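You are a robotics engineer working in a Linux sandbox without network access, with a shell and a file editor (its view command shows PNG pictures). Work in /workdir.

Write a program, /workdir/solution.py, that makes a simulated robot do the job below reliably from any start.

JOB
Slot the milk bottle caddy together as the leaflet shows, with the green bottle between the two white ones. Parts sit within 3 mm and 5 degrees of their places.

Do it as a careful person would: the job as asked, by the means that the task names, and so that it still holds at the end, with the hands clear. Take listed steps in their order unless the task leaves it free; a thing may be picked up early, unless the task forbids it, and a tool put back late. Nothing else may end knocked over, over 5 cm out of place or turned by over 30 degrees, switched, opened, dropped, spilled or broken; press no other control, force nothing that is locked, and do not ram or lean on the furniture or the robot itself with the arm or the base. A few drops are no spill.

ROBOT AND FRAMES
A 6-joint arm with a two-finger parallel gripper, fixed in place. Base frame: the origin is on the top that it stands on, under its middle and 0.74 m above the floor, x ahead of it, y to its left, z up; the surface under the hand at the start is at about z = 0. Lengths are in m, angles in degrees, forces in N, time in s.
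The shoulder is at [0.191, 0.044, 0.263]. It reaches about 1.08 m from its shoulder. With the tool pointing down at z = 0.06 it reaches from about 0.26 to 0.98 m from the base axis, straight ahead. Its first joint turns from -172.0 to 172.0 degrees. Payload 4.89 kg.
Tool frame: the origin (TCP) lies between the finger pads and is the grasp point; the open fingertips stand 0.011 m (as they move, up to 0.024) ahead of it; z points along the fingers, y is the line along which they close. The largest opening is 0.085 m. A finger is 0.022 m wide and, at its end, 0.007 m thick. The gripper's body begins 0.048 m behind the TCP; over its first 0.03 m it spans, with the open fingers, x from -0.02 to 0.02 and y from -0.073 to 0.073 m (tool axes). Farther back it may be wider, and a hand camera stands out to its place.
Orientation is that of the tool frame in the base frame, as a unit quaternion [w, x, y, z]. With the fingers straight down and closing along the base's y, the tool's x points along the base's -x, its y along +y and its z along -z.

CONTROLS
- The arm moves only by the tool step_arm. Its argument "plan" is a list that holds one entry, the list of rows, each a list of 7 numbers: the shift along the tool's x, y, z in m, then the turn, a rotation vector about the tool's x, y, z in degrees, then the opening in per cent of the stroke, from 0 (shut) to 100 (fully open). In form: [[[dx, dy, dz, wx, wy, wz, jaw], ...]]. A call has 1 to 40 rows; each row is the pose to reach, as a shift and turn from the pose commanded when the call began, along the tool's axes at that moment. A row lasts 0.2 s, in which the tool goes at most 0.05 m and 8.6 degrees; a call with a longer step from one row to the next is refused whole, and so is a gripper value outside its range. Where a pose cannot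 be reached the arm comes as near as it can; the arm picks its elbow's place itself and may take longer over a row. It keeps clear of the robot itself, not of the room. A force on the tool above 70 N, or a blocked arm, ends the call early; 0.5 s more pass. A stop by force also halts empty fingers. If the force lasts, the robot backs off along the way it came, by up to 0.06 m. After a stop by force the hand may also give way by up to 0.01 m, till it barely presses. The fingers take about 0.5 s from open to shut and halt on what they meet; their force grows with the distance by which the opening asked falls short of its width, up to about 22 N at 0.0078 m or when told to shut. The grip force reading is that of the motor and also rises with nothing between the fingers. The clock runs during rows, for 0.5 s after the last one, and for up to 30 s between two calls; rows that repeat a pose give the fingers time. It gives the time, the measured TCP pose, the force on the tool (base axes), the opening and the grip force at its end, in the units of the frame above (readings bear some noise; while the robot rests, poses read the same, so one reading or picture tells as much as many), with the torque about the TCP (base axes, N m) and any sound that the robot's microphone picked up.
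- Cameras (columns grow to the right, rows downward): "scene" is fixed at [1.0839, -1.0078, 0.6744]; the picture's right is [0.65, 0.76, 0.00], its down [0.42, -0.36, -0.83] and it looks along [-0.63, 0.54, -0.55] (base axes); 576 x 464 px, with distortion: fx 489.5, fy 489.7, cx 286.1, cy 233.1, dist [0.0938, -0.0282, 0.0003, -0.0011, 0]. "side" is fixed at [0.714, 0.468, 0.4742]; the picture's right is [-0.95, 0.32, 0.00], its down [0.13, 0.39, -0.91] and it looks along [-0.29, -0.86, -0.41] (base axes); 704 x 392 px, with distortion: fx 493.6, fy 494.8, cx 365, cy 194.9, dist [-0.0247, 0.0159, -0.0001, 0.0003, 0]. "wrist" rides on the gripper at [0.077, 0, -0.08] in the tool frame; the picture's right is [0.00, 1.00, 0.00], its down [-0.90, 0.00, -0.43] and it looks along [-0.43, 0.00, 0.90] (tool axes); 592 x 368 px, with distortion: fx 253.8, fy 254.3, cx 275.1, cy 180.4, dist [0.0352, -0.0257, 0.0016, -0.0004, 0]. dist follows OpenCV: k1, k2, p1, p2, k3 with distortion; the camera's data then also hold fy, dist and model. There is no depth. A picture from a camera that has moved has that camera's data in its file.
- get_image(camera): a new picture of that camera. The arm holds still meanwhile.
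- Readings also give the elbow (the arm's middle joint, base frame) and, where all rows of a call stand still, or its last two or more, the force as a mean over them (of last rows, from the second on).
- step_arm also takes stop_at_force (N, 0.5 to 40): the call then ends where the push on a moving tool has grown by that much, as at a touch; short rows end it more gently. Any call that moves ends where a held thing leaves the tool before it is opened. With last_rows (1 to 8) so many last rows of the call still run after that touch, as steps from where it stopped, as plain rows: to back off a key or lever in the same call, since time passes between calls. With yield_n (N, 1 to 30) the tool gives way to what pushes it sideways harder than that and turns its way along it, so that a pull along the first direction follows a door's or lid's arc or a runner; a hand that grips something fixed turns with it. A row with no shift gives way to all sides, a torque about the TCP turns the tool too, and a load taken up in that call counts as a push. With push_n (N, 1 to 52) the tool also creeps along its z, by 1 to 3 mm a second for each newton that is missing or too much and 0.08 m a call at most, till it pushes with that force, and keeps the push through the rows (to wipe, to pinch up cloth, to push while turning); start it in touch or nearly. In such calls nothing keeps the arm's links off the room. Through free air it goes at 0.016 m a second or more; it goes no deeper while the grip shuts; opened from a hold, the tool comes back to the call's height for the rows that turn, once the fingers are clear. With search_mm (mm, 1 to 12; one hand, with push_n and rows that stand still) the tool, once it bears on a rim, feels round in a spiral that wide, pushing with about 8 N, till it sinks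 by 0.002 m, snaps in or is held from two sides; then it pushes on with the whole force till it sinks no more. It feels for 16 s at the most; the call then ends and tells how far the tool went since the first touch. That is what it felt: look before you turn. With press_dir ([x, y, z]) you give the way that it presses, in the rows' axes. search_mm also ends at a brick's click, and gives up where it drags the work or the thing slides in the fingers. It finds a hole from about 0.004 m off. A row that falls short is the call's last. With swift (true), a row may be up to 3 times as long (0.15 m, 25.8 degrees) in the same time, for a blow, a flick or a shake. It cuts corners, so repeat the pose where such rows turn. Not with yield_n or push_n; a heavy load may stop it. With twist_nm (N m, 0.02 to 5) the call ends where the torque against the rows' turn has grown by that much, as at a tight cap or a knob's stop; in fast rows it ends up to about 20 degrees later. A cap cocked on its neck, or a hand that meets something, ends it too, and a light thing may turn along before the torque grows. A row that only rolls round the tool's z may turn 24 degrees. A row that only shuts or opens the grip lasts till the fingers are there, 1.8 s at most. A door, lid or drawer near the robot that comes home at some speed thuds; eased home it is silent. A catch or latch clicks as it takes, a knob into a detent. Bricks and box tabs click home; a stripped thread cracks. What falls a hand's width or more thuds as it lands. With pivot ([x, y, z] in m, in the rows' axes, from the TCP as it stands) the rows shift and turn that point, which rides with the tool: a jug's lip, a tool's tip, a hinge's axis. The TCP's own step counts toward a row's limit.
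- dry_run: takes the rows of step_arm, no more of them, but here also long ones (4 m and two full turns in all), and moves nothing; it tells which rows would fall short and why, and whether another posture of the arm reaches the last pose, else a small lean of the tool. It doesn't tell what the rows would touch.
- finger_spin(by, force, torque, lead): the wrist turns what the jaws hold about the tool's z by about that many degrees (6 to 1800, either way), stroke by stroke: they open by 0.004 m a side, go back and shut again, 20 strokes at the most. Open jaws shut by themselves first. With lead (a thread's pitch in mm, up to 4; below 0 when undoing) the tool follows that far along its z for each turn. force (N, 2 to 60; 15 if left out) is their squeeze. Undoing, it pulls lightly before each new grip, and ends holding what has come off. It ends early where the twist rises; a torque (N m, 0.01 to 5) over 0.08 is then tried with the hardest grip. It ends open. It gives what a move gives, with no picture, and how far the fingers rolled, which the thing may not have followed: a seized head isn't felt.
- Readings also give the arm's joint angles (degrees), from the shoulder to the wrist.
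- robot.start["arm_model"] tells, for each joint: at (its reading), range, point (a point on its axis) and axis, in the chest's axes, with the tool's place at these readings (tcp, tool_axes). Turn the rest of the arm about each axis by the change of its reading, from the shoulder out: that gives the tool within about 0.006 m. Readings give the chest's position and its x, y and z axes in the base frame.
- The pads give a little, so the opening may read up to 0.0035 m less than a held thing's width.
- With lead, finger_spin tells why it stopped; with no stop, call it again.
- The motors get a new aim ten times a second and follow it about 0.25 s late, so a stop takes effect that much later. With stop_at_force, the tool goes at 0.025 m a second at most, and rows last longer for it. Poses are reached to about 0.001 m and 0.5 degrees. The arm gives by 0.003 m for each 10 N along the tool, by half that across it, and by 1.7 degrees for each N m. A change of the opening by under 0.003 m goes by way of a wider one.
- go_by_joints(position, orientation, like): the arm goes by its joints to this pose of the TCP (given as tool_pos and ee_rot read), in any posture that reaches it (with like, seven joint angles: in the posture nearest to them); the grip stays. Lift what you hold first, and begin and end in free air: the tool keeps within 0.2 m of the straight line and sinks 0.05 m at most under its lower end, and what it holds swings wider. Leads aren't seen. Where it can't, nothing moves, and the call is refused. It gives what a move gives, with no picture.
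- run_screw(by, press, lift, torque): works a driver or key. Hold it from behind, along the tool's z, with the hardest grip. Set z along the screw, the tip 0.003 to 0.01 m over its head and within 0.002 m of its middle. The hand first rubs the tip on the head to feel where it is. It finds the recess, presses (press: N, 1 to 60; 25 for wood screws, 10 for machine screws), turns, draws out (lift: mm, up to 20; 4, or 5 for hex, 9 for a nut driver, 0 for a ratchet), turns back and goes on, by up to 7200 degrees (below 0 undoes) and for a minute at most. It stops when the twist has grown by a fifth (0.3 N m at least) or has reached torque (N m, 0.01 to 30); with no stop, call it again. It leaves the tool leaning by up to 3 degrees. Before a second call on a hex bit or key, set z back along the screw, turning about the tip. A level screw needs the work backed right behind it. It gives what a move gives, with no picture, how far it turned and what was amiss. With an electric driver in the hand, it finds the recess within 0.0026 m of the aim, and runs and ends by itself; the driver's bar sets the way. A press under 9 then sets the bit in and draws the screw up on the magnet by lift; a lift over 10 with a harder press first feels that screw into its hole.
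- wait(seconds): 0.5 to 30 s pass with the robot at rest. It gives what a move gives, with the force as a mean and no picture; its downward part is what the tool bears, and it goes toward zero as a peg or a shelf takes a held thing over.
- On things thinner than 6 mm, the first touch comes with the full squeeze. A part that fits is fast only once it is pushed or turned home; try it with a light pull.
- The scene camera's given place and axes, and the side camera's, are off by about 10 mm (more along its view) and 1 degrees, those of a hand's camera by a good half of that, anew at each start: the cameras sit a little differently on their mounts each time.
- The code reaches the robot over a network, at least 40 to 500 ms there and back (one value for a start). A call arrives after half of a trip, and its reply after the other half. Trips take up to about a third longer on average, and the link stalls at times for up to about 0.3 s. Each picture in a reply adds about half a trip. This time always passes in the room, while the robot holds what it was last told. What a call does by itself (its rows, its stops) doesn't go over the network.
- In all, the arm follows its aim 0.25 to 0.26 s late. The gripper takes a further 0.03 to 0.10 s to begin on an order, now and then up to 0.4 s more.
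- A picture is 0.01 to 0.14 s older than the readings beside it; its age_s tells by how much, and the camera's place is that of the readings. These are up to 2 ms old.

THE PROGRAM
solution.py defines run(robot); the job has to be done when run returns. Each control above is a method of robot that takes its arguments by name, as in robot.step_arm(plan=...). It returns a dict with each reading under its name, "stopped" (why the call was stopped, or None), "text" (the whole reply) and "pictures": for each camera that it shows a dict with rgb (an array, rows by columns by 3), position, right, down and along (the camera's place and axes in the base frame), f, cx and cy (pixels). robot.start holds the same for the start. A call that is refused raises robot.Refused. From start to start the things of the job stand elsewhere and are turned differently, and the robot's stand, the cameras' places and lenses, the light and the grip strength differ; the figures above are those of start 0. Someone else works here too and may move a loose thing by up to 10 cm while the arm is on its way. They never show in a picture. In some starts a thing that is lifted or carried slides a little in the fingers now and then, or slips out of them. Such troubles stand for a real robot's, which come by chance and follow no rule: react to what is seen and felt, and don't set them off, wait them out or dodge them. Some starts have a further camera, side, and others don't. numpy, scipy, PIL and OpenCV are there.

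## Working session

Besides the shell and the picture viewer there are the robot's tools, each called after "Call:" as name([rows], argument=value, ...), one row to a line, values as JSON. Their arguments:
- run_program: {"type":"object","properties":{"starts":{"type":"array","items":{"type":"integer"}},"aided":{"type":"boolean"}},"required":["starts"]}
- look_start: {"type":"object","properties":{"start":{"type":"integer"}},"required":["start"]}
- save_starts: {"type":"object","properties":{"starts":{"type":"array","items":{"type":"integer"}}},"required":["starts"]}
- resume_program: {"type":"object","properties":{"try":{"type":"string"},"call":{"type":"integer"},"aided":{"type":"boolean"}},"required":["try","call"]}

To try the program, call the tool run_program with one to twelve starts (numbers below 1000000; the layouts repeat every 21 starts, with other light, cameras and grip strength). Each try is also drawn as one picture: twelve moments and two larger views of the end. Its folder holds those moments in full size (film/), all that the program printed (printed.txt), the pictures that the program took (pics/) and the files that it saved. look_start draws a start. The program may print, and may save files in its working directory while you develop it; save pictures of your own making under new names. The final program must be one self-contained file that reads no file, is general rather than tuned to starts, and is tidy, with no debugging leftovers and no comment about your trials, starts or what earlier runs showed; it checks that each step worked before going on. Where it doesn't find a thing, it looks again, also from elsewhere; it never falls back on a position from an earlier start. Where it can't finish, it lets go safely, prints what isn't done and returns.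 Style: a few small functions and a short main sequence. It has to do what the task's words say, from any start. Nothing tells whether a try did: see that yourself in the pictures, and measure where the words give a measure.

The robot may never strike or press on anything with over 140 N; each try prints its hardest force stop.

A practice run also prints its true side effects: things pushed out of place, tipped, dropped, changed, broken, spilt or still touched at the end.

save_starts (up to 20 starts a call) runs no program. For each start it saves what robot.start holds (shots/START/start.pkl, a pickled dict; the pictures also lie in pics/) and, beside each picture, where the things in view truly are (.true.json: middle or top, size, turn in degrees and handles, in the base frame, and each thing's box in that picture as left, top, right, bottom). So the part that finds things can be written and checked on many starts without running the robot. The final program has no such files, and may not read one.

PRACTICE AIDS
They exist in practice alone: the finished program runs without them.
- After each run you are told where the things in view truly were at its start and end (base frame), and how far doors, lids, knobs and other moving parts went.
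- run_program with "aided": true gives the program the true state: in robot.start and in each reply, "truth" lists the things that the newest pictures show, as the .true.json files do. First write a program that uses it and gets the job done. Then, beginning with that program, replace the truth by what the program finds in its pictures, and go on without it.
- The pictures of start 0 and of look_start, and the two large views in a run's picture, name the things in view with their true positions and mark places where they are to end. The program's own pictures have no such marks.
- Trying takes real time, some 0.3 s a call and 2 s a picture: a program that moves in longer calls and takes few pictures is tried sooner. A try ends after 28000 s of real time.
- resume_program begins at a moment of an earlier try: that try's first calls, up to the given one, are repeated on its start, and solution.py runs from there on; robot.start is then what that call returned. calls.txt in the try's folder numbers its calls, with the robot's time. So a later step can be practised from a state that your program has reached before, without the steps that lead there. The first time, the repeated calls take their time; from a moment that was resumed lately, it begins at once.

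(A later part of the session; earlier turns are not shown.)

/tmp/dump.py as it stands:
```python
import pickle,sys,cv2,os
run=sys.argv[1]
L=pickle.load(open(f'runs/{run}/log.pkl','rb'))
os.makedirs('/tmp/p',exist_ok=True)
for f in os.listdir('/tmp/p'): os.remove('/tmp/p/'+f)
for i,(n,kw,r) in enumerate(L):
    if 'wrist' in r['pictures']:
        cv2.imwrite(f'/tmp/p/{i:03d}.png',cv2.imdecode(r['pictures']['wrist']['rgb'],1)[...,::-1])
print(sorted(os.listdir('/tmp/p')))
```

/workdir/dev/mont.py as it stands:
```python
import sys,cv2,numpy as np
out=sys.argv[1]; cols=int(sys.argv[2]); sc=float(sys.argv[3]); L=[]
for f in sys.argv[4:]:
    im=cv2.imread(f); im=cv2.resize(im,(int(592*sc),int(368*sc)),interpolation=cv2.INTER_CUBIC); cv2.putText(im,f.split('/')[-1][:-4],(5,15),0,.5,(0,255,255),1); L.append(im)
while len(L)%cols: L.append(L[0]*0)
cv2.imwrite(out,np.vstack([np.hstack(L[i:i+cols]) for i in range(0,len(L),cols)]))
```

Call:
run_program(starts=[0,1,3,4,5,6,8,9,12,14,15,19], aided=true)

```text
start 0: the program crashed; ended at 58 s after 30 calls; force stops 0; side effects: none; picture: runs/007_start0/film.png
truly, at the start (base frame, m): caddy floor middle [0.384, -0.414, 0.009], turned -154.0 degrees; caddy end board middle [0.348, -0.824, 0.01], turned 97.0 degrees; caddy side rail middle [0.394, -0.074, 0.024], turned -178.0 degrees; caddy end board middle [0.333, -0.697, 0.01], turned 97.0 degrees; caddy side rail middle [0.397, -0.015, 0.024], turned -178.0 degrees; caddy handle middle [0.386, -0.137, 0.015], turned -180.0 degrees; white milk bottle middle [0.485, -0.657, 0.054], turned -173.0 degrees; green milk bottle middle [0.507, -0.839, 0.054], turned 164.0 degrees; white milk bottle middle [0.495, -0.742, 0.054], turned -173.0 degrees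; caddy leaflet middle [0.176, -0.439, 0.143], turned 98.0 degrees; caddy board tray middle [0.403, -0.757, 0.007], turned 98.0 degrees
truly, at the end (base frame, m): caddy floor middle [0.384, -0.414, 0.009], turned -154.0 degrees; caddy end board middle [0.348, -0.824, 0.01], turned 97.0 degrees; caddy side rail middle [0.394, -0.074, 0.024], turned -178.0 degrees; caddy end board middle [0.333, -0.697, 0.01], turned 97.0 degrees; caddy side rail middle [0.397, -0.015, 0.024], turned -178.0 degrees; caddy handle middle [0.386, -0.137, 0.015], turned -180.0 degrees; white milk bottle middle [0.485, -0.657, 0.054], turned -173.0 degrees; green milk bottle middle [0.507, -0.839, 0.054], turned 164.0 degrees; white milk bottle middle [0.495, -0.742, 0.054], turned -173.0 degrees; caddy board tray middle [0.403, -0.757, 0.007], turned 98.0 degrees
slack 2.35 [ 0.4158 -0.714   0.3279]
slack 2.87 [ 0.5204 -0.6447  0.3279]
slack 2.52 [ 0.4573 -0.58    0.3225]
slack 2.52 [ 0.5115 -0.46    0.3279]
slack 2.83 [ 0.4573 -0.38    0.3225]
slack 2.83 [ 0.3915 -0.26    0.3279]
slack 4.12 [ 0.5215 -0.14    0.3279]
slack 4.34 [ 0.4015 -0.02    0.3279]
slack 2.36 [ 0.4431 -0.3116  0.108 ]
slack 2.32 [ 0.4952 -0.4545  0.108 ]
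slack 1.69 [ 0.3635 -0.5305  0.108 ]
slack 1.08 [ 0.298  -0.4215  0.135 ]
slack 0.99 [ 0.5104 -0.8332  0.1596]
slack -4.49 [ 0.3083 -0.8289  0.1038]
Traceback (most recent call last):
  File "solution.py", line 281, in run
    if slack(T,.085,parts)>0.5: go(T,parts)
                                ~~^^^^^^^^^
  File "solution.py", line 267, in go
    s,path=route(h.T,T,0.085,parts); print('slack',round(s,2),T[:3,3]); h.follow(path); look()
                                                                        ~~~~~~~~^^^^^^
  File "solution.py", line 189, in follow
    self.reply = self.robot.step_arm(plan=[rows], **options)
                 ~~~~~~~~~~~~~~~~~~~^^^^^^^^^^^^^^^^^^^^^^^^
  File "solution.py", line 232, in call
    r = getattr(s.r, name)(**kw)
Refused: row 1 steps farther than a row can; nothing moved

start 1: the program crashed; ended at 51 s after 30 calls; force stops 0; side effects: none; picture: runs/007_start1/film.png
truly, at the start (base frame, m): caddy floor middle [0.365, -0.35, 0.009], turned 143.0 degrees; caddy end board middle [0.331, -0.831, 0.01], turned 85.0 degrees; caddy side rail middle [0.405, -0.073, 0.024], turned -172.0 degrees; caddy end board middle [0.342, -0.704, 0.01], turned 85.0 degrees; caddy side rail middle [0.397, -0.013, 0.024], turned -172.0 degrees; caddy handle middle [0.414, -0.14, 0.015], turned -172.0 degrees; white milk bottle middle [0.488, -0.687, 0.054], turned -114.0 degrees; green milk bottle middle [0.46, -0.859, 0.054], turned 22.0 degrees; white milk bottle middle [0.492, -0.782, 0.054], turned 175.0 degrees; caddy leaflet middle [0.053, -0.505, 0.133], turned 94.0 degrees
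truly, at the end (base frame, m): caddy floor middle [0.365, -0.35, 0.009], turned 143.0 degrees; caddy end board middle [0.331, -0.831, 0.01], turned 85.0 degrees; caddy side rail middle [0.405, -0.073, 0.024], turned -172.0 degrees; caddy end board middle [0.342, -0.704, 0.01], turned 85.0 degrees; caddy side rail middle [0.397, -0.013, 0.024], turned -172.0 degrees; caddy handle middle [0.414, -0.14, 0.015], turned -172.0 degrees; white milk bottle middle [0.488, -0.687, 0.054], turned -114.0 degrees; green milk bottle middle [0.46, -0.859, 0.054], turned 22.0 degrees; white milk bottle middle [0.492, -0.782, 0.054], turned 175.0 degrees; caddy board tray middle [0.397, -0.773, 0.007], turned 85.0 degrees
slack 2.34 [ 0.4158 -0.714   0.3279]
slack 2.92 [ 0.5204 -0.6447  0.3279]
slack 2.52 [ 0.4573 -0.58    0.3225]
slack 2.54 [ 0.5115 -0.46    0.3279]
slack 2.83 [ 0.4573 -0.38    0.3225]
slack 2.84 [ 0.3915 -0.26    0.3279]
slack 4.13 [ 0.5215 -0.14    0.3279]
slack 4.34 [ 0.4015 -0.02    0.3279]
slack 2.34 [ 0.4241 -0.2476  0.108 ]
slack 2.32 [ 0.4762 -0.3905  0.108 ]
slack 3.56 [ 0.3445 -0.4665  0.108 ]
slack 1.08 [ 0.2472 -0.3603  0.108 ]
slack 1.64 [ 0.4634 -0.8532  0.1596]
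slack -4.49 [ 0.2912 -0.8275  0.1038]
Traceback (most recent call last):
  File "solution.py", line 281, in run
    if slack(T,.085,parts)>0.5: go(T,parts)
                                ~~^^^^^^^^^
  File "solution.py", line 267, in go
    s,path=route(h.T,T,0.085,parts); print('slack',round(s,2),T[:3,3]); h.follow(path); look()
                                                                        ~~~~~~~~^^^^^^
  File "solution.py", line 189, in follow
    self.reply = self.robot.step_arm(plan=[rows], **options)
                 ~~~~~~~~~~~~~~~~~~~^^^^^^^^^^^^^^^^^^^^^^^^
  File "solution.py", line 232, in call
    r = getattr(s.r, name)(**kw)
Refused: row 1 steps farther than a row can; nothing moved

start 3: the program crashed; ended at 56 s after 30 calls; force stops 0; side effects: none; picture: runs/007_start3/film.png
truly, at the start (base frame, m): caddy floor middle [0.317, -0.443, 0.009], turned 29.0 degrees; caddy end board middle [0.344, -0.87, 0.01], turned 86.0 degrees; caddy side rail middle [0.418, -0.155, 0.024], turned -174.0 degrees; caddy end board middle [0.352, -0.742, 0.01], turned 86.0 degrees; caddy side rail middle [0.412, -0.095, 0.024], turned -174.0 degrees; caddy handle middle [0.406, -0.041, 0.015], turned -161.0 degrees; white milk bottle middle [0.495, -0.557, 0.05], turned -122.0 degrees; green milk bottle middle [0.498, -0.902, 0.054], turned 176.0 degrees; white milk bottle middle [0.505, -0.72, 0.054], turned 42.0 degrees; caddy rail tray middle [0.416, -0.135, 0.009], turned 96.0 degrees
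truly, at the end (base frame, m): caddy floor middle [0.317, -0.443, 0.009], turned 29.0 degrees; caddy end board middle [0.344, -0.87, 0.01], turned 86.0 degrees; caddy side rail middle [0.418, -0.155, 0.024], turned -174.0 degrees; caddy end board middle [0.352, -0.742, 0.01], turned 86.0 degrees; caddy side rail middle [0.412, -0.095, 0.024], turned -174.0 degrees; caddy handle middle [0.406, -0.041, 0.015], turned -161.0 degrees; white milk bottle middle [0.495, -0.557, 0.05], turned -122.0 degrees; green milk bottle middle [0.498, -0.902, 0.054], turned 176.0 degrees; white milk bottle middle [0.505, -0.72, 0.054], turned 42.0 degrees; caddy board tray middle [0.409, -0.81, 0.007], turned 86.0 degrees
slack 2.36 [ 0.4158 -0.714   0.3279]
slack 3.01 [ 0.5204 -0.6447  0.3279]
slack 2.52 [ 0.4573 -0.58    0.3225]
slack 2.53 [ 0.5115 -0.46    0.3279]
slack 2.83 [ 0.4573 -0.38    0.3225]
slack 2.85 [ 0.3915 -0.26    0.3279]
slack 4.13 [ 0.5215 -0.14    0.3279]
slack 4.34 [ 0.4015 -0.02    0.3279]
slack 2.45 [ 0.3761 -0.3406  0.108 ]
slack 2.32 [ 0.4282 -0.4835  0.108 ]
slack 2.9 [ 0.2965 -0.5595  0.108 ]
slack 2.37 [ 0.2005 -0.4225  0.108 ]
slack 0.92 [ 0.498  -0.8953  0.1596]
slack -6.04 [ 0.3041 -0.8672  0.1038]
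Traceback (most recent call last):
  File "solution.py", line 281, in run
    if slack(T,.085,parts)>0.5: go(T,parts)
                                ~~^^^^^^^^^
  File "solution.py", line 267, in go
    s,path=route(h.T,T,0.085,parts); print('slack',round(s,2),T[:3,3]); h.follow(path); look()
                                                                        ~~~~~~~~^^^^^^
  File "solution.py", line 189, in follow
    self.reply = self.robot.step_arm(plan=[rows], **options)
                 ~~~~~~~~~~~~~~~~~~~^^^^^^^^^^^^^^^^^^^^^^^^
  File "solution.py", line 232, in call
    r = getattr(s.r, name)(**kw)
Refused: row 1 steps farther than a row can; nothing moved

start 4: the program crashed; ended at 62 s after 31 calls; force stops 0; side effects: none; picture: runs/007_start4/film.png
truly, at the start (base frame, m): caddy floor middle [0.37, -0.454, 0.009], turned -141.0 degrees; caddy end board middle [0.339, -0.821, 0.01], turned 88.0 degrees; caddy side rail middle [0.375, -0.05, 0.024], turned -173.0 degrees; caddy end board middle [0.343, -0.693, 0.01], turned 88.0 degrees; caddy side rail middle [0.368, 0.01, 0.024], turned -173.0 degrees; caddy handle middle [0.374, -0.098, 0.015], turned -161.0 degrees; white milk bottle middle [0.499, -0.677, 0.054], turned 178.0 degrees; green milk bottle middle [0.512, -0.861, 0.054], turned 39.0 degrees; white milk bottle middle [0.521, -0.765, 0.054], turned 70.0 degrees; caddy leaflet middle [0.077, -0.501, 0.133], turned 98.0 degrees
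truly, at the end (base frame, m): caddy floor middle [0.37, -0.454, 0.009], turned -141.0 degrees; caddy end board middle [0.339, -0.821, 0.01], turned 88.0 degrees; caddy side rail middle [0.375, -0.05, 0.024], turned -173.0 degrees; caddy end board middle [0.343, -0.693, 0.01], turned 88.0 degrees; caddy side rail middle [0.368, 0.01, 0.024], turned -173.0 degrees; caddy handle middle [0.374, -0.098, 0.015], turned -161.0 degrees; white milk bottle middle [0.499, -0.677, 0.054], turned 178.0 degrees; green milk bottle middle [0.512, -0.831, 0.054], turned 39.0 degrees; white milk bottle middle [0.521, -0.765, 0.054], turned 70.0 degrees; caddy board tray middle [0.402, -0.759, 0.007], turned 88.0 degrees
slack 2.33 [ 0.4158 -0.714   0.3279]
slack 3.06 [ 0.5204 -0.6447  0.3279]
slack 2.52 [ 0.4573 -0.58    0.3225]
slack 2.53 [ 0.5115 -0.46    0.3279]
slack 2.83 [ 0.4573 -0.38    0.3225]
slack 2.83 [ 0.3915 -0.26    0.3279]
slack 4.14 [ 0.5215 -0.14    0.3279]
slack 4.34 [ 0.4015 -0.02    0.3279]
slack 2.41 [ 0.4291 -0.3516  0.108 ]
slack 2.33 [ 0.4812 -0.4945  0.108 ]
slack 3.41 [ 0.3495 -0.5705  0.108 ]
slack 1.14 [ 0.2628 -0.404   0.108 ]
slack 1.29 [ 0.512  -0.8543  0.1596]
slack -4.21 [ 0.299  -0.8196  0.1038]
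Traceback (most recent call last):
  File "solution.py", line 281, in run
    if slack(T,.085,parts)>0.5: go(T,parts)
                                ~~^^^^^^^^^
  File "solution.py", line 267, in go
    s,path=route(h.T,T,0.085,parts); print('slack',round(s,2),T[:3,3]); h.follow(path); look()
                                                                        ~~~~~~~~^^^^^^
  File "solution.py", line 189, in follow
    self.reply = self.robot.step_arm(plan=[rows], **options)
                 ~~~~~~~~~~~~~~~~~~~^^^^^^^^^^^^^^^^^^^^^^^^
  File "solution.py", line 232, in call
    r = getattr(s.r, name)(**kw)
Refused: row 1 steps farther than a row can; nothing moved

start 5: the program crashed; ended at 66 s after 30 calls; force stops 0; side effects: none; picture: runs/007_start5/film.png
truly, at the start (base frame, m): caddy floor middle [0.401, -0.447, 0.009], turned -15.0 degrees; caddy end board middle [0.359, -0.877, 0.01], turned 95.0 degrees; caddy side rail middle [0.408, -0.135, 0.024], turned 179.0 degrees; caddy end board middle [0.347, -0.75, 0.01], turned 95.0 degrees; caddy side rail middle [0.409, -0.075, 0.024], turned 179.0 degrees; caddy handle middle [0.36, -0.293, 0.011], turned 5.0 degrees; white milk bottle middle [0.449, -0.599, 0.05], turned -161.0 degrees; green milk bottle middle [0.516, -0.883, 0.054], turned -175.0 degrees; white milk bottle middle [0.522, -0.743, 0.054], turned -23.0 degrees; caddy leaflet middle [0.044, -0.493, 0.133], turned 103.0 degrees
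truly, at the end (base frame, m): caddy floor middle [0.401, -0.447, 0.009], turned -15.0 degrees; caddy end board middle [0.359, -0.877, 0.01], turned 95.0 degrees; caddy side rail middle [0.408, -0.135, 0.024], turned 179.0 degrees; caddy end board middle [0.347, -0.75, 0.01], turned 95.0 degrees; caddy side rail middle [0.409, -0.075, 0.024], turned 179.0 degrees; caddy handle middle [0.36, -0.293, 0.011], turned 5.0 degrees; white milk bottle middle [0.449, -0.599, 0.05], turned -161.0 degrees; green milk bottle middle [0.516, -0.883, 0.054], turned -175.0 degrees; white milk bottle middle [0.522, -0.743, 0.054], turned -23.0 degrees; caddy board tray middle [0.414, -0.808, 0.007], turned 95.0 degrees
slack 2.33 [ 0.4158 -0.714   0.3279]
slack 3.03 [ 0.5204 -0.6447  0.3279]
slack 2.52 [ 0.4573 -0.58    0.3225]
slack 2.53 [ 0.5115 -0.46    0.3279]
slack 2.83 [ 0.4573 -0.38    0.3225]
slack 2.83 [ 0.3915 -0.26    0.3279]
slack 4.13 [ 0.5215 -0.14    0.3279]
slack 4.34 [ 0.4015 -0.02    0.3279]
slack 2.38 [ 0.4601 -0.3446  0.108 ]
slack 2.33 [ 0.5122 -0.4875  0.108 ]
slack 1.92 [ 0.3805 -0.5635  0.108 ]
slack 1.7 [ 0.2845 -0.4265  0.108 ]
slack 0.66 [ 0.516  -0.8763  0.1596]
skip board
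slack -3.52 [ 0.3072 -0.7535  0.1038]
Traceback (most recent call last):
  File "solution.py", line 281, in run
    if slack(T,.085,parts)>0.5: go(T,parts)
                                ~~^^^^^^^^^
  File "solution.py", line 267, in go
    s,path=route(h.T,T,0.085,parts); print('slack',round(s,2),T[:3,3]); h.follow(path); look()
                                                                        ~~~~~~~~^^^^^^
  File "solution.py", line 189, in follow
    self.reply = self.robot.step_arm(plan=[rows], **options)
                 ~~~~~~~~~~~~~~~~~~~^^^^^^^^^^^^^^^^^^^^^^^^
  File "solution.py", line 232, in call
    r = getattr(s.r, name)(**kw)
Refused: row 1 steps farther than a row can; nothing moved

start 6: the program crashed; ended at 40 s after 27 calls; force stops 0; side effects: none; picture: runs/007_start6/film.png
truly, at the start (base frame, m): caddy floor middle [0.323, -0.436, 0.009], turned -111.0 degrees; caddy end board middle [0.31, -0.895, 0.01], turned 91.0 degrees; caddy side rail middle [0.334, -0.106, 0.024], turned 170.0 degrees; caddy end board middle [0.308, -0.767, 0.01], turned 91.0 degrees; caddy side rail middle [0.345, -0.047, 0.024], turned 170.0 degrees; caddy handle middle [0.323, -0.173, 0.015], turned 170.0 degrees; white milk bottle middle [0.464, -0.743, 0.054], turned -179.0 degrees; green milk bottle middle [0.467, -0.913, 0.054], turned -179.0 degrees; white milk bottle middle [0.486, -0.815, 0.054], turned -87.0 degrees; caddy leaflet middle [0.004, -0.441, 0.133], turned 92.0 degrees
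truly, at the end (base frame, m): caddy floor middle [0.323, -0.436, 0.009], turned -111.0 degrees; caddy end board middle [0.31, -0.895, 0.01], turned 91.0 degrees; caddy side rail middle [0.334, -0.106, 0.024], turned 170.0 degrees; caddy end board middle [0.308, -0.767, 0.01], turned 91.0 degrees; caddy side rail middle [0.345, -0.047, 0.024], turned 170.0 degrees; caddy handle middle [0.323, -0.173, 0.015], turned 170.0 degrees; white milk bottle middle [0.464, -0.743, 0.054], turned -179.0 degrees; green milk bottle middle [0.467, -0.913, 0.054], turned -179.0 degrees; white milk bottle middle [0.486, -0.815, 0.054], turned -87.0 degrees; caddy leaflet middle [0.004, -0.441, 0.133], turned 92.0 degrees; caddy rail tray middle [0.338, -0.086, 0.009], turned 80.0 degrees
slack 2.3 [ 0.4158 -0.714   0.3279]
slack 2.93 [ 0.5204 -0.6447  0.3279]
slack 2.52 [ 0.4573 -0.58    0.3225]
slack 2.53 [ 0.5115 -0.46    0.3279]
slack 2.83 [ 0.4573 -0.38    0.3225]
slack 2.84 [ 0.3915 -0.26    0.3279]
slack 4.14 [ 0.5215 -0.14    0.3279]
slack 4.33 [ 0.4015 -0.02    0.3279]
slack 2.44 [ 0.3821 -0.3336  0.108 ]
slack 2.34 [ 0.4342 -0.4765  0.108 ]
slack 3.33 [ 0.3025 -0.5525  0.108 ]
slack 1.11 [ 0.2158 -0.386   0.108 ]
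slack 0.93 [ 0.467  -0.9063  0.1596]
Traceback (most recent call last):
  File "solution.py", line 281, in run
    if slack(T,.085,parts)>0.5: go(T,parts)
                                ~~^^^^^^^^^
  File "solution.py", line 267, in go
    s,path=route(h.T,T,0.085,parts); print('slack',round(s,2),T[:3,3]); h.follow(path); look()
                                                                        ~~~~~~~~^^^^^^
  File "solution.py", line 189, in follow
    self.reply = self.robot.step_arm(plan=[rows], **options)
                 ~~~~~~~~~~~~~~~~~~~^^^^^^^^^^^^^^^^^^^^^^^^
  File "solution.py", line 232, in call
    r = getattr(s.r, name)(**kw)
Refused: the rows must be a list of 1 to 40 entries

start 8: the program ran to its end; ended at 75 s after 45 calls; force stops 0; side effects: none; picture: runs/007_start8/film.png
truly, at the start (base frame, m): caddy floor middle [0.265, -0.415, 0.009], turned -88.0 degrees; caddy end board middle [0.281, -0.832, 0.01], turned 90.0 degrees; caddy side rail middle [0.376, -0.09, 0.024], turned 178.0 degrees; caddy end board middle [0.281, -0.704, 0.01], turned 90.0 degrees; caddy side rail middle [0.379, -0.03, 0.024], turned 178.0 degrees; caddy handle middle [0.4, 0.034, 0.015], turned 179.0 degrees; white milk bottle middle [0.382, -0.569, 0.05], turned -127.0 degrees; green milk bottle middle [0.451, -0.774, 0.054], turned 124.0 degrees; white milk bottle middle [0.454, -0.662, 0.054], turned 16.0 degrees; caddy leaflet middle [0.028, -0.5, 0.133], turned 102.0 degrees; caddy board tray middle [0.342, -0.768, 0.007], turned 90.0 degrees
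truly, at the end (base frame, m): caddy floor middle [0.265, -0.415, 0.009], turned -88.0 degrees; caddy end board middle [0.281, -0.832, 0.01], turned 90.0 degrees; caddy side rail middle [0.376, -0.09, 0.024], turned 178.0 degrees; caddy end board middle [0.281, -0.704, 0.01], turned 90.0 degrees; caddy side rail middle [0.379, -0.03, 0.024], turned 178.0 degrees; caddy handle middle [0.4, 0.034, 0.015], turned 179.0 degrees; white milk bottle middle [0.382, -0.569, 0.05], turned -127.0 degrees; green milk bottle middle [0.451, -0.774, 0.054], turned 124.0 degrees; white milk bottle middle [0.454, -0.662, 0.054], turned 16.0 degrees; caddy rail tray middle [0.377, -0.07, 0.009], turned 88.0 degrees
slack 2.33 [ 0.4158 -0.714   0.3279]
slack 3.07 [ 0.5204 -0.6447  0.3279]
slack 2.52 [ 0.4573 -0.58    0.3225]
slack 2.52 [ 0.5115 -0.46    0.3279]
slack 2.83 [ 0.4573 -0.38    0.3225]
slack 2.82 [ 0.3915 -0.26    0.3279]
slack 4.17 [ 0.5215 -0.14    0.3279]
slack 4.31 [ 0.4015 -0.02    0.3279]
slack 2.49 [ 0.3241 -0.3126  0.108 ]
slack 2.33 [ 0.3762 -0.4555  0.108 ]
slack 2.6 [ 0.2445 -0.5315  0.108 ]
slack 1.01 [ 0.1485 -0.3945  0.108 ]
slack 0.96 [ 0.241  -0.832   0.1038]
slack 2.12 [ 0.451  -0.774   0.1614]
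slack 2.12 [ 0.241  -0.704   0.1038]
slack 3.16 [ 0.454  -0.662   0.1614]
slack 4.65 [ 0.382  -0.569   0.1574]
slack 2.79 [ 0.3812 -0.0902  0.1112]
slack 2.67 [ 0.3842 -0.0302  0.1112]
slack 2.71 [0.4052 0.0339 0.0962]

start 9: the program ran to its end; ended at 101 s after 47 calls; force stops 0; side effects: none; picture: runs/007_start9/film.png
truly, at the start (base frame, m): caddy floor middle [0.438, -0.421, 0.009], turned -28.0 degrees; caddy end board middle [0.336, -0.799, 0.01], turned 91.0 degrees; caddy side rail middle [0.419, -0.089, 0.024], turned -174.0 degrees; caddy end board middle [0.333, -0.671, 0.01], turned 91.0 degrees; caddy side rail middle [0.413, -0.029, 0.024], turned -174.0 degrees; caddy handle middle [0.457, -0.15, 0.015], turned 170.0 degrees; white milk bottle middle [0.489, -0.646, 0.054], turned -179.0 degrees; green milk bottle middle [0.472, -0.817, 0.054], turned -165.0 degrees; white milk bottle middle [0.491, -0.731, 0.054], turned -179.0 degrees; caddy rail tray middle [0.419, -0.069, 0.009], turned 96.0 degrees
truly, at the end (base frame, m): caddy floor middle [0.438, -0.421, 0.009], turned -28.0 degrees; caddy end board middle [0.336, -0.799, 0.01], turned 91.0 degrees; caddy side rail middle [0.419, -0.089, 0.024], turned -174.0 degrees; caddy end board middle [0.333, -0.671, 0.01], turned 91.0 degrees; caddy side rail middle [0.413, -0.029, 0.024], turned -174.0 degrees; caddy handle middle [0.457, -0.15, 0.015], turned 170.0 degrees; white milk bottle middle [0.489, -0.646, 0.054], turned -179.0 degrees; green milk bottle middle [0.472, -0.817, 0.054], turned -165.0 degrees; white milk bottle middle [0.491, -0.731, 0.054], turned -179.0 degrees; caddy rail tray middle [0.419, -0.069, 0.009], turned 96.0 degrees
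slack 2.35 [ 0.4158 -0.714   0.3279]
slack 2.93 [ 0.5204 -0.6447  0.3279]
slack 2.52 [ 0.4573 -0.58    0.3225]
slack 2.51 [ 0.5115 -0.46    0.3279]
slack 2.83 [ 0.4573 -0.38    0.3225]
slack 2.83 [ 0.3915 -0.26    0.3279]
slack 4.13 [ 0.5215 -0.14    0.3279]
slack 4.34 [ 0.4015 -0.02    0.3279]
slack 2.35 [ 0.4971 -0.3186  0.108 ]
slack 2.32 [ 0.5492 -0.4615  0.108 ]
slack 3.18 [ 0.4175 -0.5375  0.108 ]
slack 1.28 [ 0.353 -0.406  0.135]
slack 1.59 [ 0.4737 -0.814   0.161 ]
slack -1.38 [ 0.296  -0.7997  0.1038]
slack 3.04 [ 0.491  -0.731   0.1614]
slack 2.36 [ 0.293  -0.6717  0.1038]
slack 2.86 [ 0.489  -0.646   0.1614]
slack 4.28 [ 0.4621 -0.1509  0.0962]
slack 3.58 [ 0.4241 -0.0885  0.1112]
slack 3.32 [ 0.4181 -0.0285  0.1112]

start 12: the program crashed; ended at 54 s after 30 calls; force stops 0; side effects: none; picture: runs/007_start12/film.png
truly, at the start (base frame, m): caddy floor middle [0.29, -0.42, 0.009], turned 70.0 degrees; caddy end board middle [0.28, -0.853, 0.01], turned 83.0 degrees; caddy side rail middle [0.324, -0.103, 0.024], turned 166.0 degrees; caddy end board middle [0.296, -0.726, 0.01], turned 83.0 degrees; caddy side rail middle [0.339, -0.045, 0.024], turned 166.0 degrees; caddy handle middle [0.468, -0.425, 0.011], turned -114.0 degrees; white milk bottle middle [0.464, -0.711, 0.054], turned -84.0 degrees; green milk bottle middle [0.415, -0.891, 0.054], turned 79.0 degrees; white milk bottle middle [0.443, -0.809, 0.054], turned 173.0 degrees; caddy leaflet middle [-0.005, -0.427, 0.133], turned 79.0 degrees; caddy board tray middle [0.349, -0.797, 0.007], turned 83.0 degrees
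truly, at the end (base frame, m): caddy floor middle [0.29, -0.42, 0.009], turned 70.0 degrees; caddy end board middle [0.28, -0.853, 0.01], turned 83.0 degrees; caddy side rail middle [0.324, -0.103, 0.024], turned 166.0 degrees; caddy end board middle [0.296, -0.726, 0.01], turned 83.0 degrees; caddy side rail middle [0.339, -0.045, 0.024], turned 166.0 degrees; caddy handle middle [0.468, -0.425, 0.011], turned -114.0 degrees; white milk bottle middle [0.464, -0.711, 0.054], turned -84.0 degrees; green milk bottle middle [0.415, -0.891, 0.054], turned 79.0 degrees; white milk bottle middle [0.443, -0.809, 0.054], turned 173.0 degrees; caddy board tray middle [0.349, -0.797, 0.007], turned 83.0 degrees
slack 2.34 [ 0.4158 -0.714   0.3279]
slack 2.99 [ 0.5204 -0.6447  0.3279]
slack 2.52 [ 0.4573 -0.58    0.3225]
slack 2.54 [ 0.5115 -0.46    0.3279]
slack 2.83 [ 0.4573 -0.38    0.3225]
slack 2.83 [ 0.3915 -0.26    0.3279]
slack 4.14 [ 0.5215 -0.14    0.3279]
slack 4.33 [ 0.4015 -0.02    0.3279]
slack 2.46 [ 0.3491 -0.3176  0.108 ]
slack 2.33 [ 0.4012 -0.4605  0.108 ]
slack 3.26 [ 0.2695 -0.5365  0.108 ]
slack 1.83 [ 0.205 -0.405  0.135]
slack 1.34 [ 0.4184 -0.8852  0.1596]
slack -4.76 [ 0.2403 -0.8481  0.1038]
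Traceback (most recent call last):
  File "solution.py", line 281, in run
    if slack(T,.085,parts)>0.5: go(T,parts)
                                ~~^^^^^^^^^
  File "solution.py", line 267, in go
    s,path=route(h.T,T,0.085,parts); print('slack',round(s,2),T[:3,3]); h.follow(path); look()
                                                                        ~~~~~~~~^^^^^^
  File "solution.py", line 189, in follow
    self.reply = self.robot.step_arm(plan=[rows], **options)
                 ~~~~~~~~~~~~~~~~~~~^^^^^^^^^^^^^^^^^^^^^^^^
  File "solution.py", line 232, in call
    r = getattr(s.r, name)(**kw)
Refused: row 1 steps farther than a row can; nothing moved

start 14: the program crashed; ended at 61 s after 30 calls; force stops 0; side effects: none; picture: runs/007_start14/film.png
truly, at the start (base frame, m): caddy floor middle [0.409, -0.453, 0.009], turned -132.0 degrees; caddy end board middle [0.36, -0.841, 0.01], turned 103.0 degrees; caddy side rail middle [0.383, -0.146, 0.024], turned 179.0 degrees; caddy end board middle [0.332, -0.716, 0.01], turned 103.0 degrees; caddy side rail middle [0.384, -0.086, 0.024], turned 179.0 degrees; caddy handle middle [0.415, -0.113, 0.015], turned -179.0 degrees; white milk bottle middle [0.488, -0.649, 0.054], turned 165.0 degrees; green milk bottle middle [0.517, -0.827, 0.054], turned -167.0 degrees; white milk bottle middle [0.48, -0.761, 0.054], turned 129.0 degrees; caddy leaflet middle [0.082, -0.444, 0.133], turned 91.0 degrees; caddy board tray middle [0.405, -0.765, 0.007], turned 103.0 degrees; caddy rail tray middle [0.383, -0.126, 0.009], turned 89.0 degrees
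truly, at the end (base frame, m): caddy floor middle [0.409, -0.453, 0.009], turned -132.0 degrees; caddy end board middle [0.36, -0.841, 0.01], turned 103.0 degrees; caddy side rail middle [0.383, -0.146, 0.024], turned 179.0 degrees; caddy end board middle [0.332, -0.716, 0.01], turned 103.0 degrees; caddy side rail middle [0.384, -0.086, 0.024], turned 179.0 degrees; caddy handle middle [0.415, -0.113, 0.015], turned -179.0 degrees; white milk bottle middle [0.488, -0.649, 0.054], turned 165.0 degrees; green milk bottle middle [0.517, -0.827, 0.054], turned -167.0 degrees; white milk bottle middle [0.48, -0.761, 0.054], turned 129.0 degrees; caddy board tray middle [0.405, -0.765, 0.007], turned 103.0 degrees
slack 2.34 [ 0.4158 -0.714   0.3279]
slack 3.13 [ 0.5204 -0.6447  0.3279]
slack 2.52 [ 0.4573 -0.58    0.3225]
slack 2.51 [ 0.5115 -0.46    0.3279]
slack 2.83 [ 0.4573 -0.38    0.3225]
slack 2.84 [ 0.3915 -0.26    0.3279]
slack 4.13 [ 0.5215 -0.14    0.3279]
slack 4.32 [ 0.4015 -0.02    0.3279]
slack 2.38 [ 0.4681 -0.3506  0.108 ]
slack 2.33 [ 0.5202 -0.4935  0.108 ]
slack 2.95 [ 0.3885 -0.5695  0.108 ]
slack 2.21 [ 0.324 -0.438  0.135]
slack 0.44 [ 0.5204 -0.8212  0.1596]
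slack -4.68 [ 0.321  -0.85    0.1038]
Traceback (most recent call last):
  File "solution.py", line 281, in run
    if slack(T,.085,parts)>0.5: go(T,parts)
                                ~~^^^^^^^^^
  File "solution.py", line 267, in go
    s,path=route(h.T,T,0.085,parts); print('slack',round(s,2),T[:3,3]); h.follow(path); look()
                                                                        ~~~~~~~~^^^^^^
  File "solution.py", line 189, in follow
    self.reply = self.robot.step_arm(plan=[rows], **options)
                 ~~~~~~~~~~~~~~~~~~~^^^^^^^^^^^^^^^^^^^^^^^^
  File "solution.py", line 232, in call
    r = getattr(s.r, name)(**kw)
Refused: row 1 steps farther than a row can; nothing moved

start 15: the program crashed; ended at 52 s after 30 calls; force stops 0; side effects: none; picture: runs/007_start15/film.png
truly, at the start (base frame, m): caddy floor middle [0.451, -0.347, 0.009], turned 17.0 degrees; caddy end board middle [0.342, -0.814, 0.01], turned 88.0 degrees; caddy side rail middle [0.402, -0.116, 0.024], turned -178.0 degrees; caddy end board middle [0.346, -0.686, 0.01], turned 88.0 degrees; caddy side rail middle [0.4, -0.056, 0.024], turned -178.0 degrees; caddy handle middle [0.353, -0.212, 0.016], turned 3.0 degrees; white milk bottle middle [0.521, -0.564, 0.05], turned -92.0 degrees; green milk bottle middle [0.479, -0.836, 0.054], turned -165.0 degrees; white milk bottle middle [0.508, -0.697, 0.054], turned -59.0 degrees; caddy rail tray middle [0.401, -0.096, 0.009], turned 92.0 degrees; caddy leaflet middle [0.087, -0.468, 0.133], turned 94.0 degrees
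truly, at the end (base frame, m): caddy floor middle [0.451, -0.347, 0.009], turned 17.0 degrees; caddy end board middle [0.342, -0.814, 0.01], turned 88.0 degrees; caddy side rail middle [0.402, -0.116, 0.024], turned -178.0 degrees; caddy end board middle [0.346, -0.686, 0.01], turned 88.0 degrees; caddy side rail middle [0.4, -0.056, 0.024], turned -178.0 degrees; caddy handle middle [0.353, -0.212, 0.016], turned 3.0 degrees; white milk bottle middle [0.521, -0.564, 0.05], turned -92.0 degrees; green milk bottle middle [0.479, -0.836, 0.054], turned -165.0 degrees; white milk bottle middle [0.508, -0.697, 0.054], turned -59.0 degrees; caddy board tray middle [0.405, -0.751, 0.007], turned 88.0 degrees
slack 2.31 [ 0.4158 -0.714   0.3279]
slack 2.97 [ 0.5204 -0.6447  0.3279]
slack 2.52 [ 0.4573 -0.58    0.3225]
slack 2.54 [ 0.5115 -0.46    0.3279]
slack 2.83 [ 0.4573 -0.38    0.3225]
slack 2.83 [ 0.3915 -0.26    0.3279]
slack 4.16 [ 0.5215 -0.14    0.3279]
slack 4.32 [ 0.4015 -0.02    0.3279]
slack 2.33 [ 0.5101 -0.2446  0.108 ]
slack 2.34 [ 0.5622 -0.3875  0.108 ]
slack 3.49 [ 0.4305 -0.4635  0.108 ]
slack 1.09 [ 0.3345 -0.3265  0.108 ]
slack 1.48 [ 0.4824 -0.8302  0.1596]
slack -3.9 [ 0.302  -0.8126  0.1038]
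Traceback (most recent call last):
  File "solution.py", line 281, in run
    if slack(T,.085,parts)>0.5: go(T,parts)
                                ~~^^^^^^^^^
  File "solution.py", line 267, in go
    s,path=route(h.T,T,0.085,parts); print('slack',round(s,2),T[:3,3]); h.follow(path); look()
                                                                        ~~~~~~~~^^^^^^
  File "solution.py", line 189, in follow
    self.reply = self.robot.step_arm(plan=[rows], **options)
                 ~~~~~~~~~~~~~~~~~~~^^^^^^^^^^^^^^^^^^^^^^^^
  File "solution.py", line 232, in call
    r = getattr(s.r, name)(**kw)
Refused: row 1 steps farther than a row can; nothing moved

start 19: the program crashed; ended at 59 s after 30 calls; force stops 0; side effects: none; picture: runs/007_start19/film.png
truly, at the start (base frame, m): caddy floor middle [0.345, -0.371, 0.009], turned 30.0 degrees; caddy end board middle [0.305, -0.894, 0.01], turned 93.0 degrees; caddy side rail middle [0.338, -0.105, 0.024], turned -180.0 degrees; caddy end board middle [0.298, -0.767, 0.01], turned 93.0 degrees; caddy side rail middle [0.338, -0.045, 0.024], turned -180.0 degrees; caddy handle middle [0.322, -0.079, 0.015], turned -1.0 degrees; white milk bottle middle [0.373, -0.556, 0.05], turned -13.0 degrees; green milk bottle middle [0.462, -0.907, 0.054], turned -177.0 degrees; white milk bottle middle [0.445, -0.753, 0.054], turned -116.0 degrees; caddy rail tray middle [0.338, -0.085, 0.009], turned 90.0 degrees
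truly, at the end (base frame, m): caddy floor middle [0.345, -0.371, 0.009], turned 30.0 degrees; caddy end board middle [0.305, -0.894, 0.01], turned 93.0 degrees; caddy side rail middle [0.338, -0.105, 0.024], turned -180.0 degrees; caddy end board middle [0.298, -0.767, 0.01], turned 93.0 degrees; caddy side rail middle [0.338, -0.045, 0.024], turned -180.0 degrees; caddy handle middle [0.322, -0.079, 0.015], turned -1.0 degrees; white milk bottle middle [0.373, -0.556, 0.05], turned -13.0 degrees; green milk bottle middle [0.462, -0.907, 0.054], turned -177.0 degrees; white milk bottle middle [0.445, -0.753, 0.054], turned -116.0 degrees; caddy board tray middle [0.363, -0.827, 0.007], turned 93.0 degrees
slack 2.35 [ 0.4158 -0.714   0.3279]
slack 2.95 [ 0.5204 -0.6447  0.3279]
slack 2.52 [ 0.4573 -0.58    0.3225]
slack 2.51 [ 0.5115 -0.46    0.3279]
slack 2.83 [ 0.4573 -0.38    0.3225]
slack 2.84 [ 0.3915 -0.26    0.3279]
slack 4.14 [ 0.5215 -0.14    0.3279]
slack 4.33 [ 0.4015 -0.02    0.3279]
slack 2.36 [ 0.4041 -0.2686  0.108 ]
slack 2.32 [ 0.4562 -0.4115  0.108 ]
slack 2.27 [ 0.3245 -0.4875  0.108 ]
slack 1.32 [ 0.2285 -0.3505  0.108 ]
slack 0.92 [ 0.462  -0.9003  0.1596]
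skip board
slack -3.35 [ 0.2581 -0.7691  0.1038]
Traceback (most recent call last):
  File "solution.py", line 281, in run
    if slack(T,.085,parts)>0.5: go(T,parts)
                                ~~^^^^^^^^^
  File "solution.py", line 267, in go
    s,path=route(h.T,T,0.085,parts); print('slack',round(s,2),T[:3,3]); h.follow(path); look()
                                                                        ~~~~~~~~^^^^^^
  File "solution.py", line 189, in follow
    self.reply = self.robot.step_arm(plan=[rows], **options)
                 ~~~~~~~~~~~~~~~~~~~^^^^^^^^^^^^^^^^^^^^^^^^
  File "solution.py", line 232, in call
    r = getattr(s.r, name)(**kw)
Refused: row 1 steps farther than a row can; nothing moved
```

```bash
cd /workdir && python3 /tmp/dump.py 007_start0; cd /tmp/p; python3 /workdir/dev/mont.py /tmp/m1.png 3 1 $(ls | sed -n 2,13p); cd /workdir; for s in 1 3 4 5 6 8 9 12 14 15 19; do python3 - <<E
import pickle,cv2
L=pickle.load(open('runs/007_start$s/log.pkl','rb'))
P=[r for n,k,r in L if n=='get_image']
cv2.imwrite('/tmp/s$s.png',cv2.imdecode(P[6]['pictures']['wrist']['rgb'],1)[...,::-1])
E
done; python3 dev/mont.py /tmp/m2.png 4 0.75 /tmp/s{1,3,4,5,6,8,9,12,14,15,19}.png
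```

```text
['000.png', '003.png', '005.png', '007.png', '009.png', '011.png', '013.png', '015.png', '017.png', '019.png', '021.png', '023.png', '025.png', '028.png']
```

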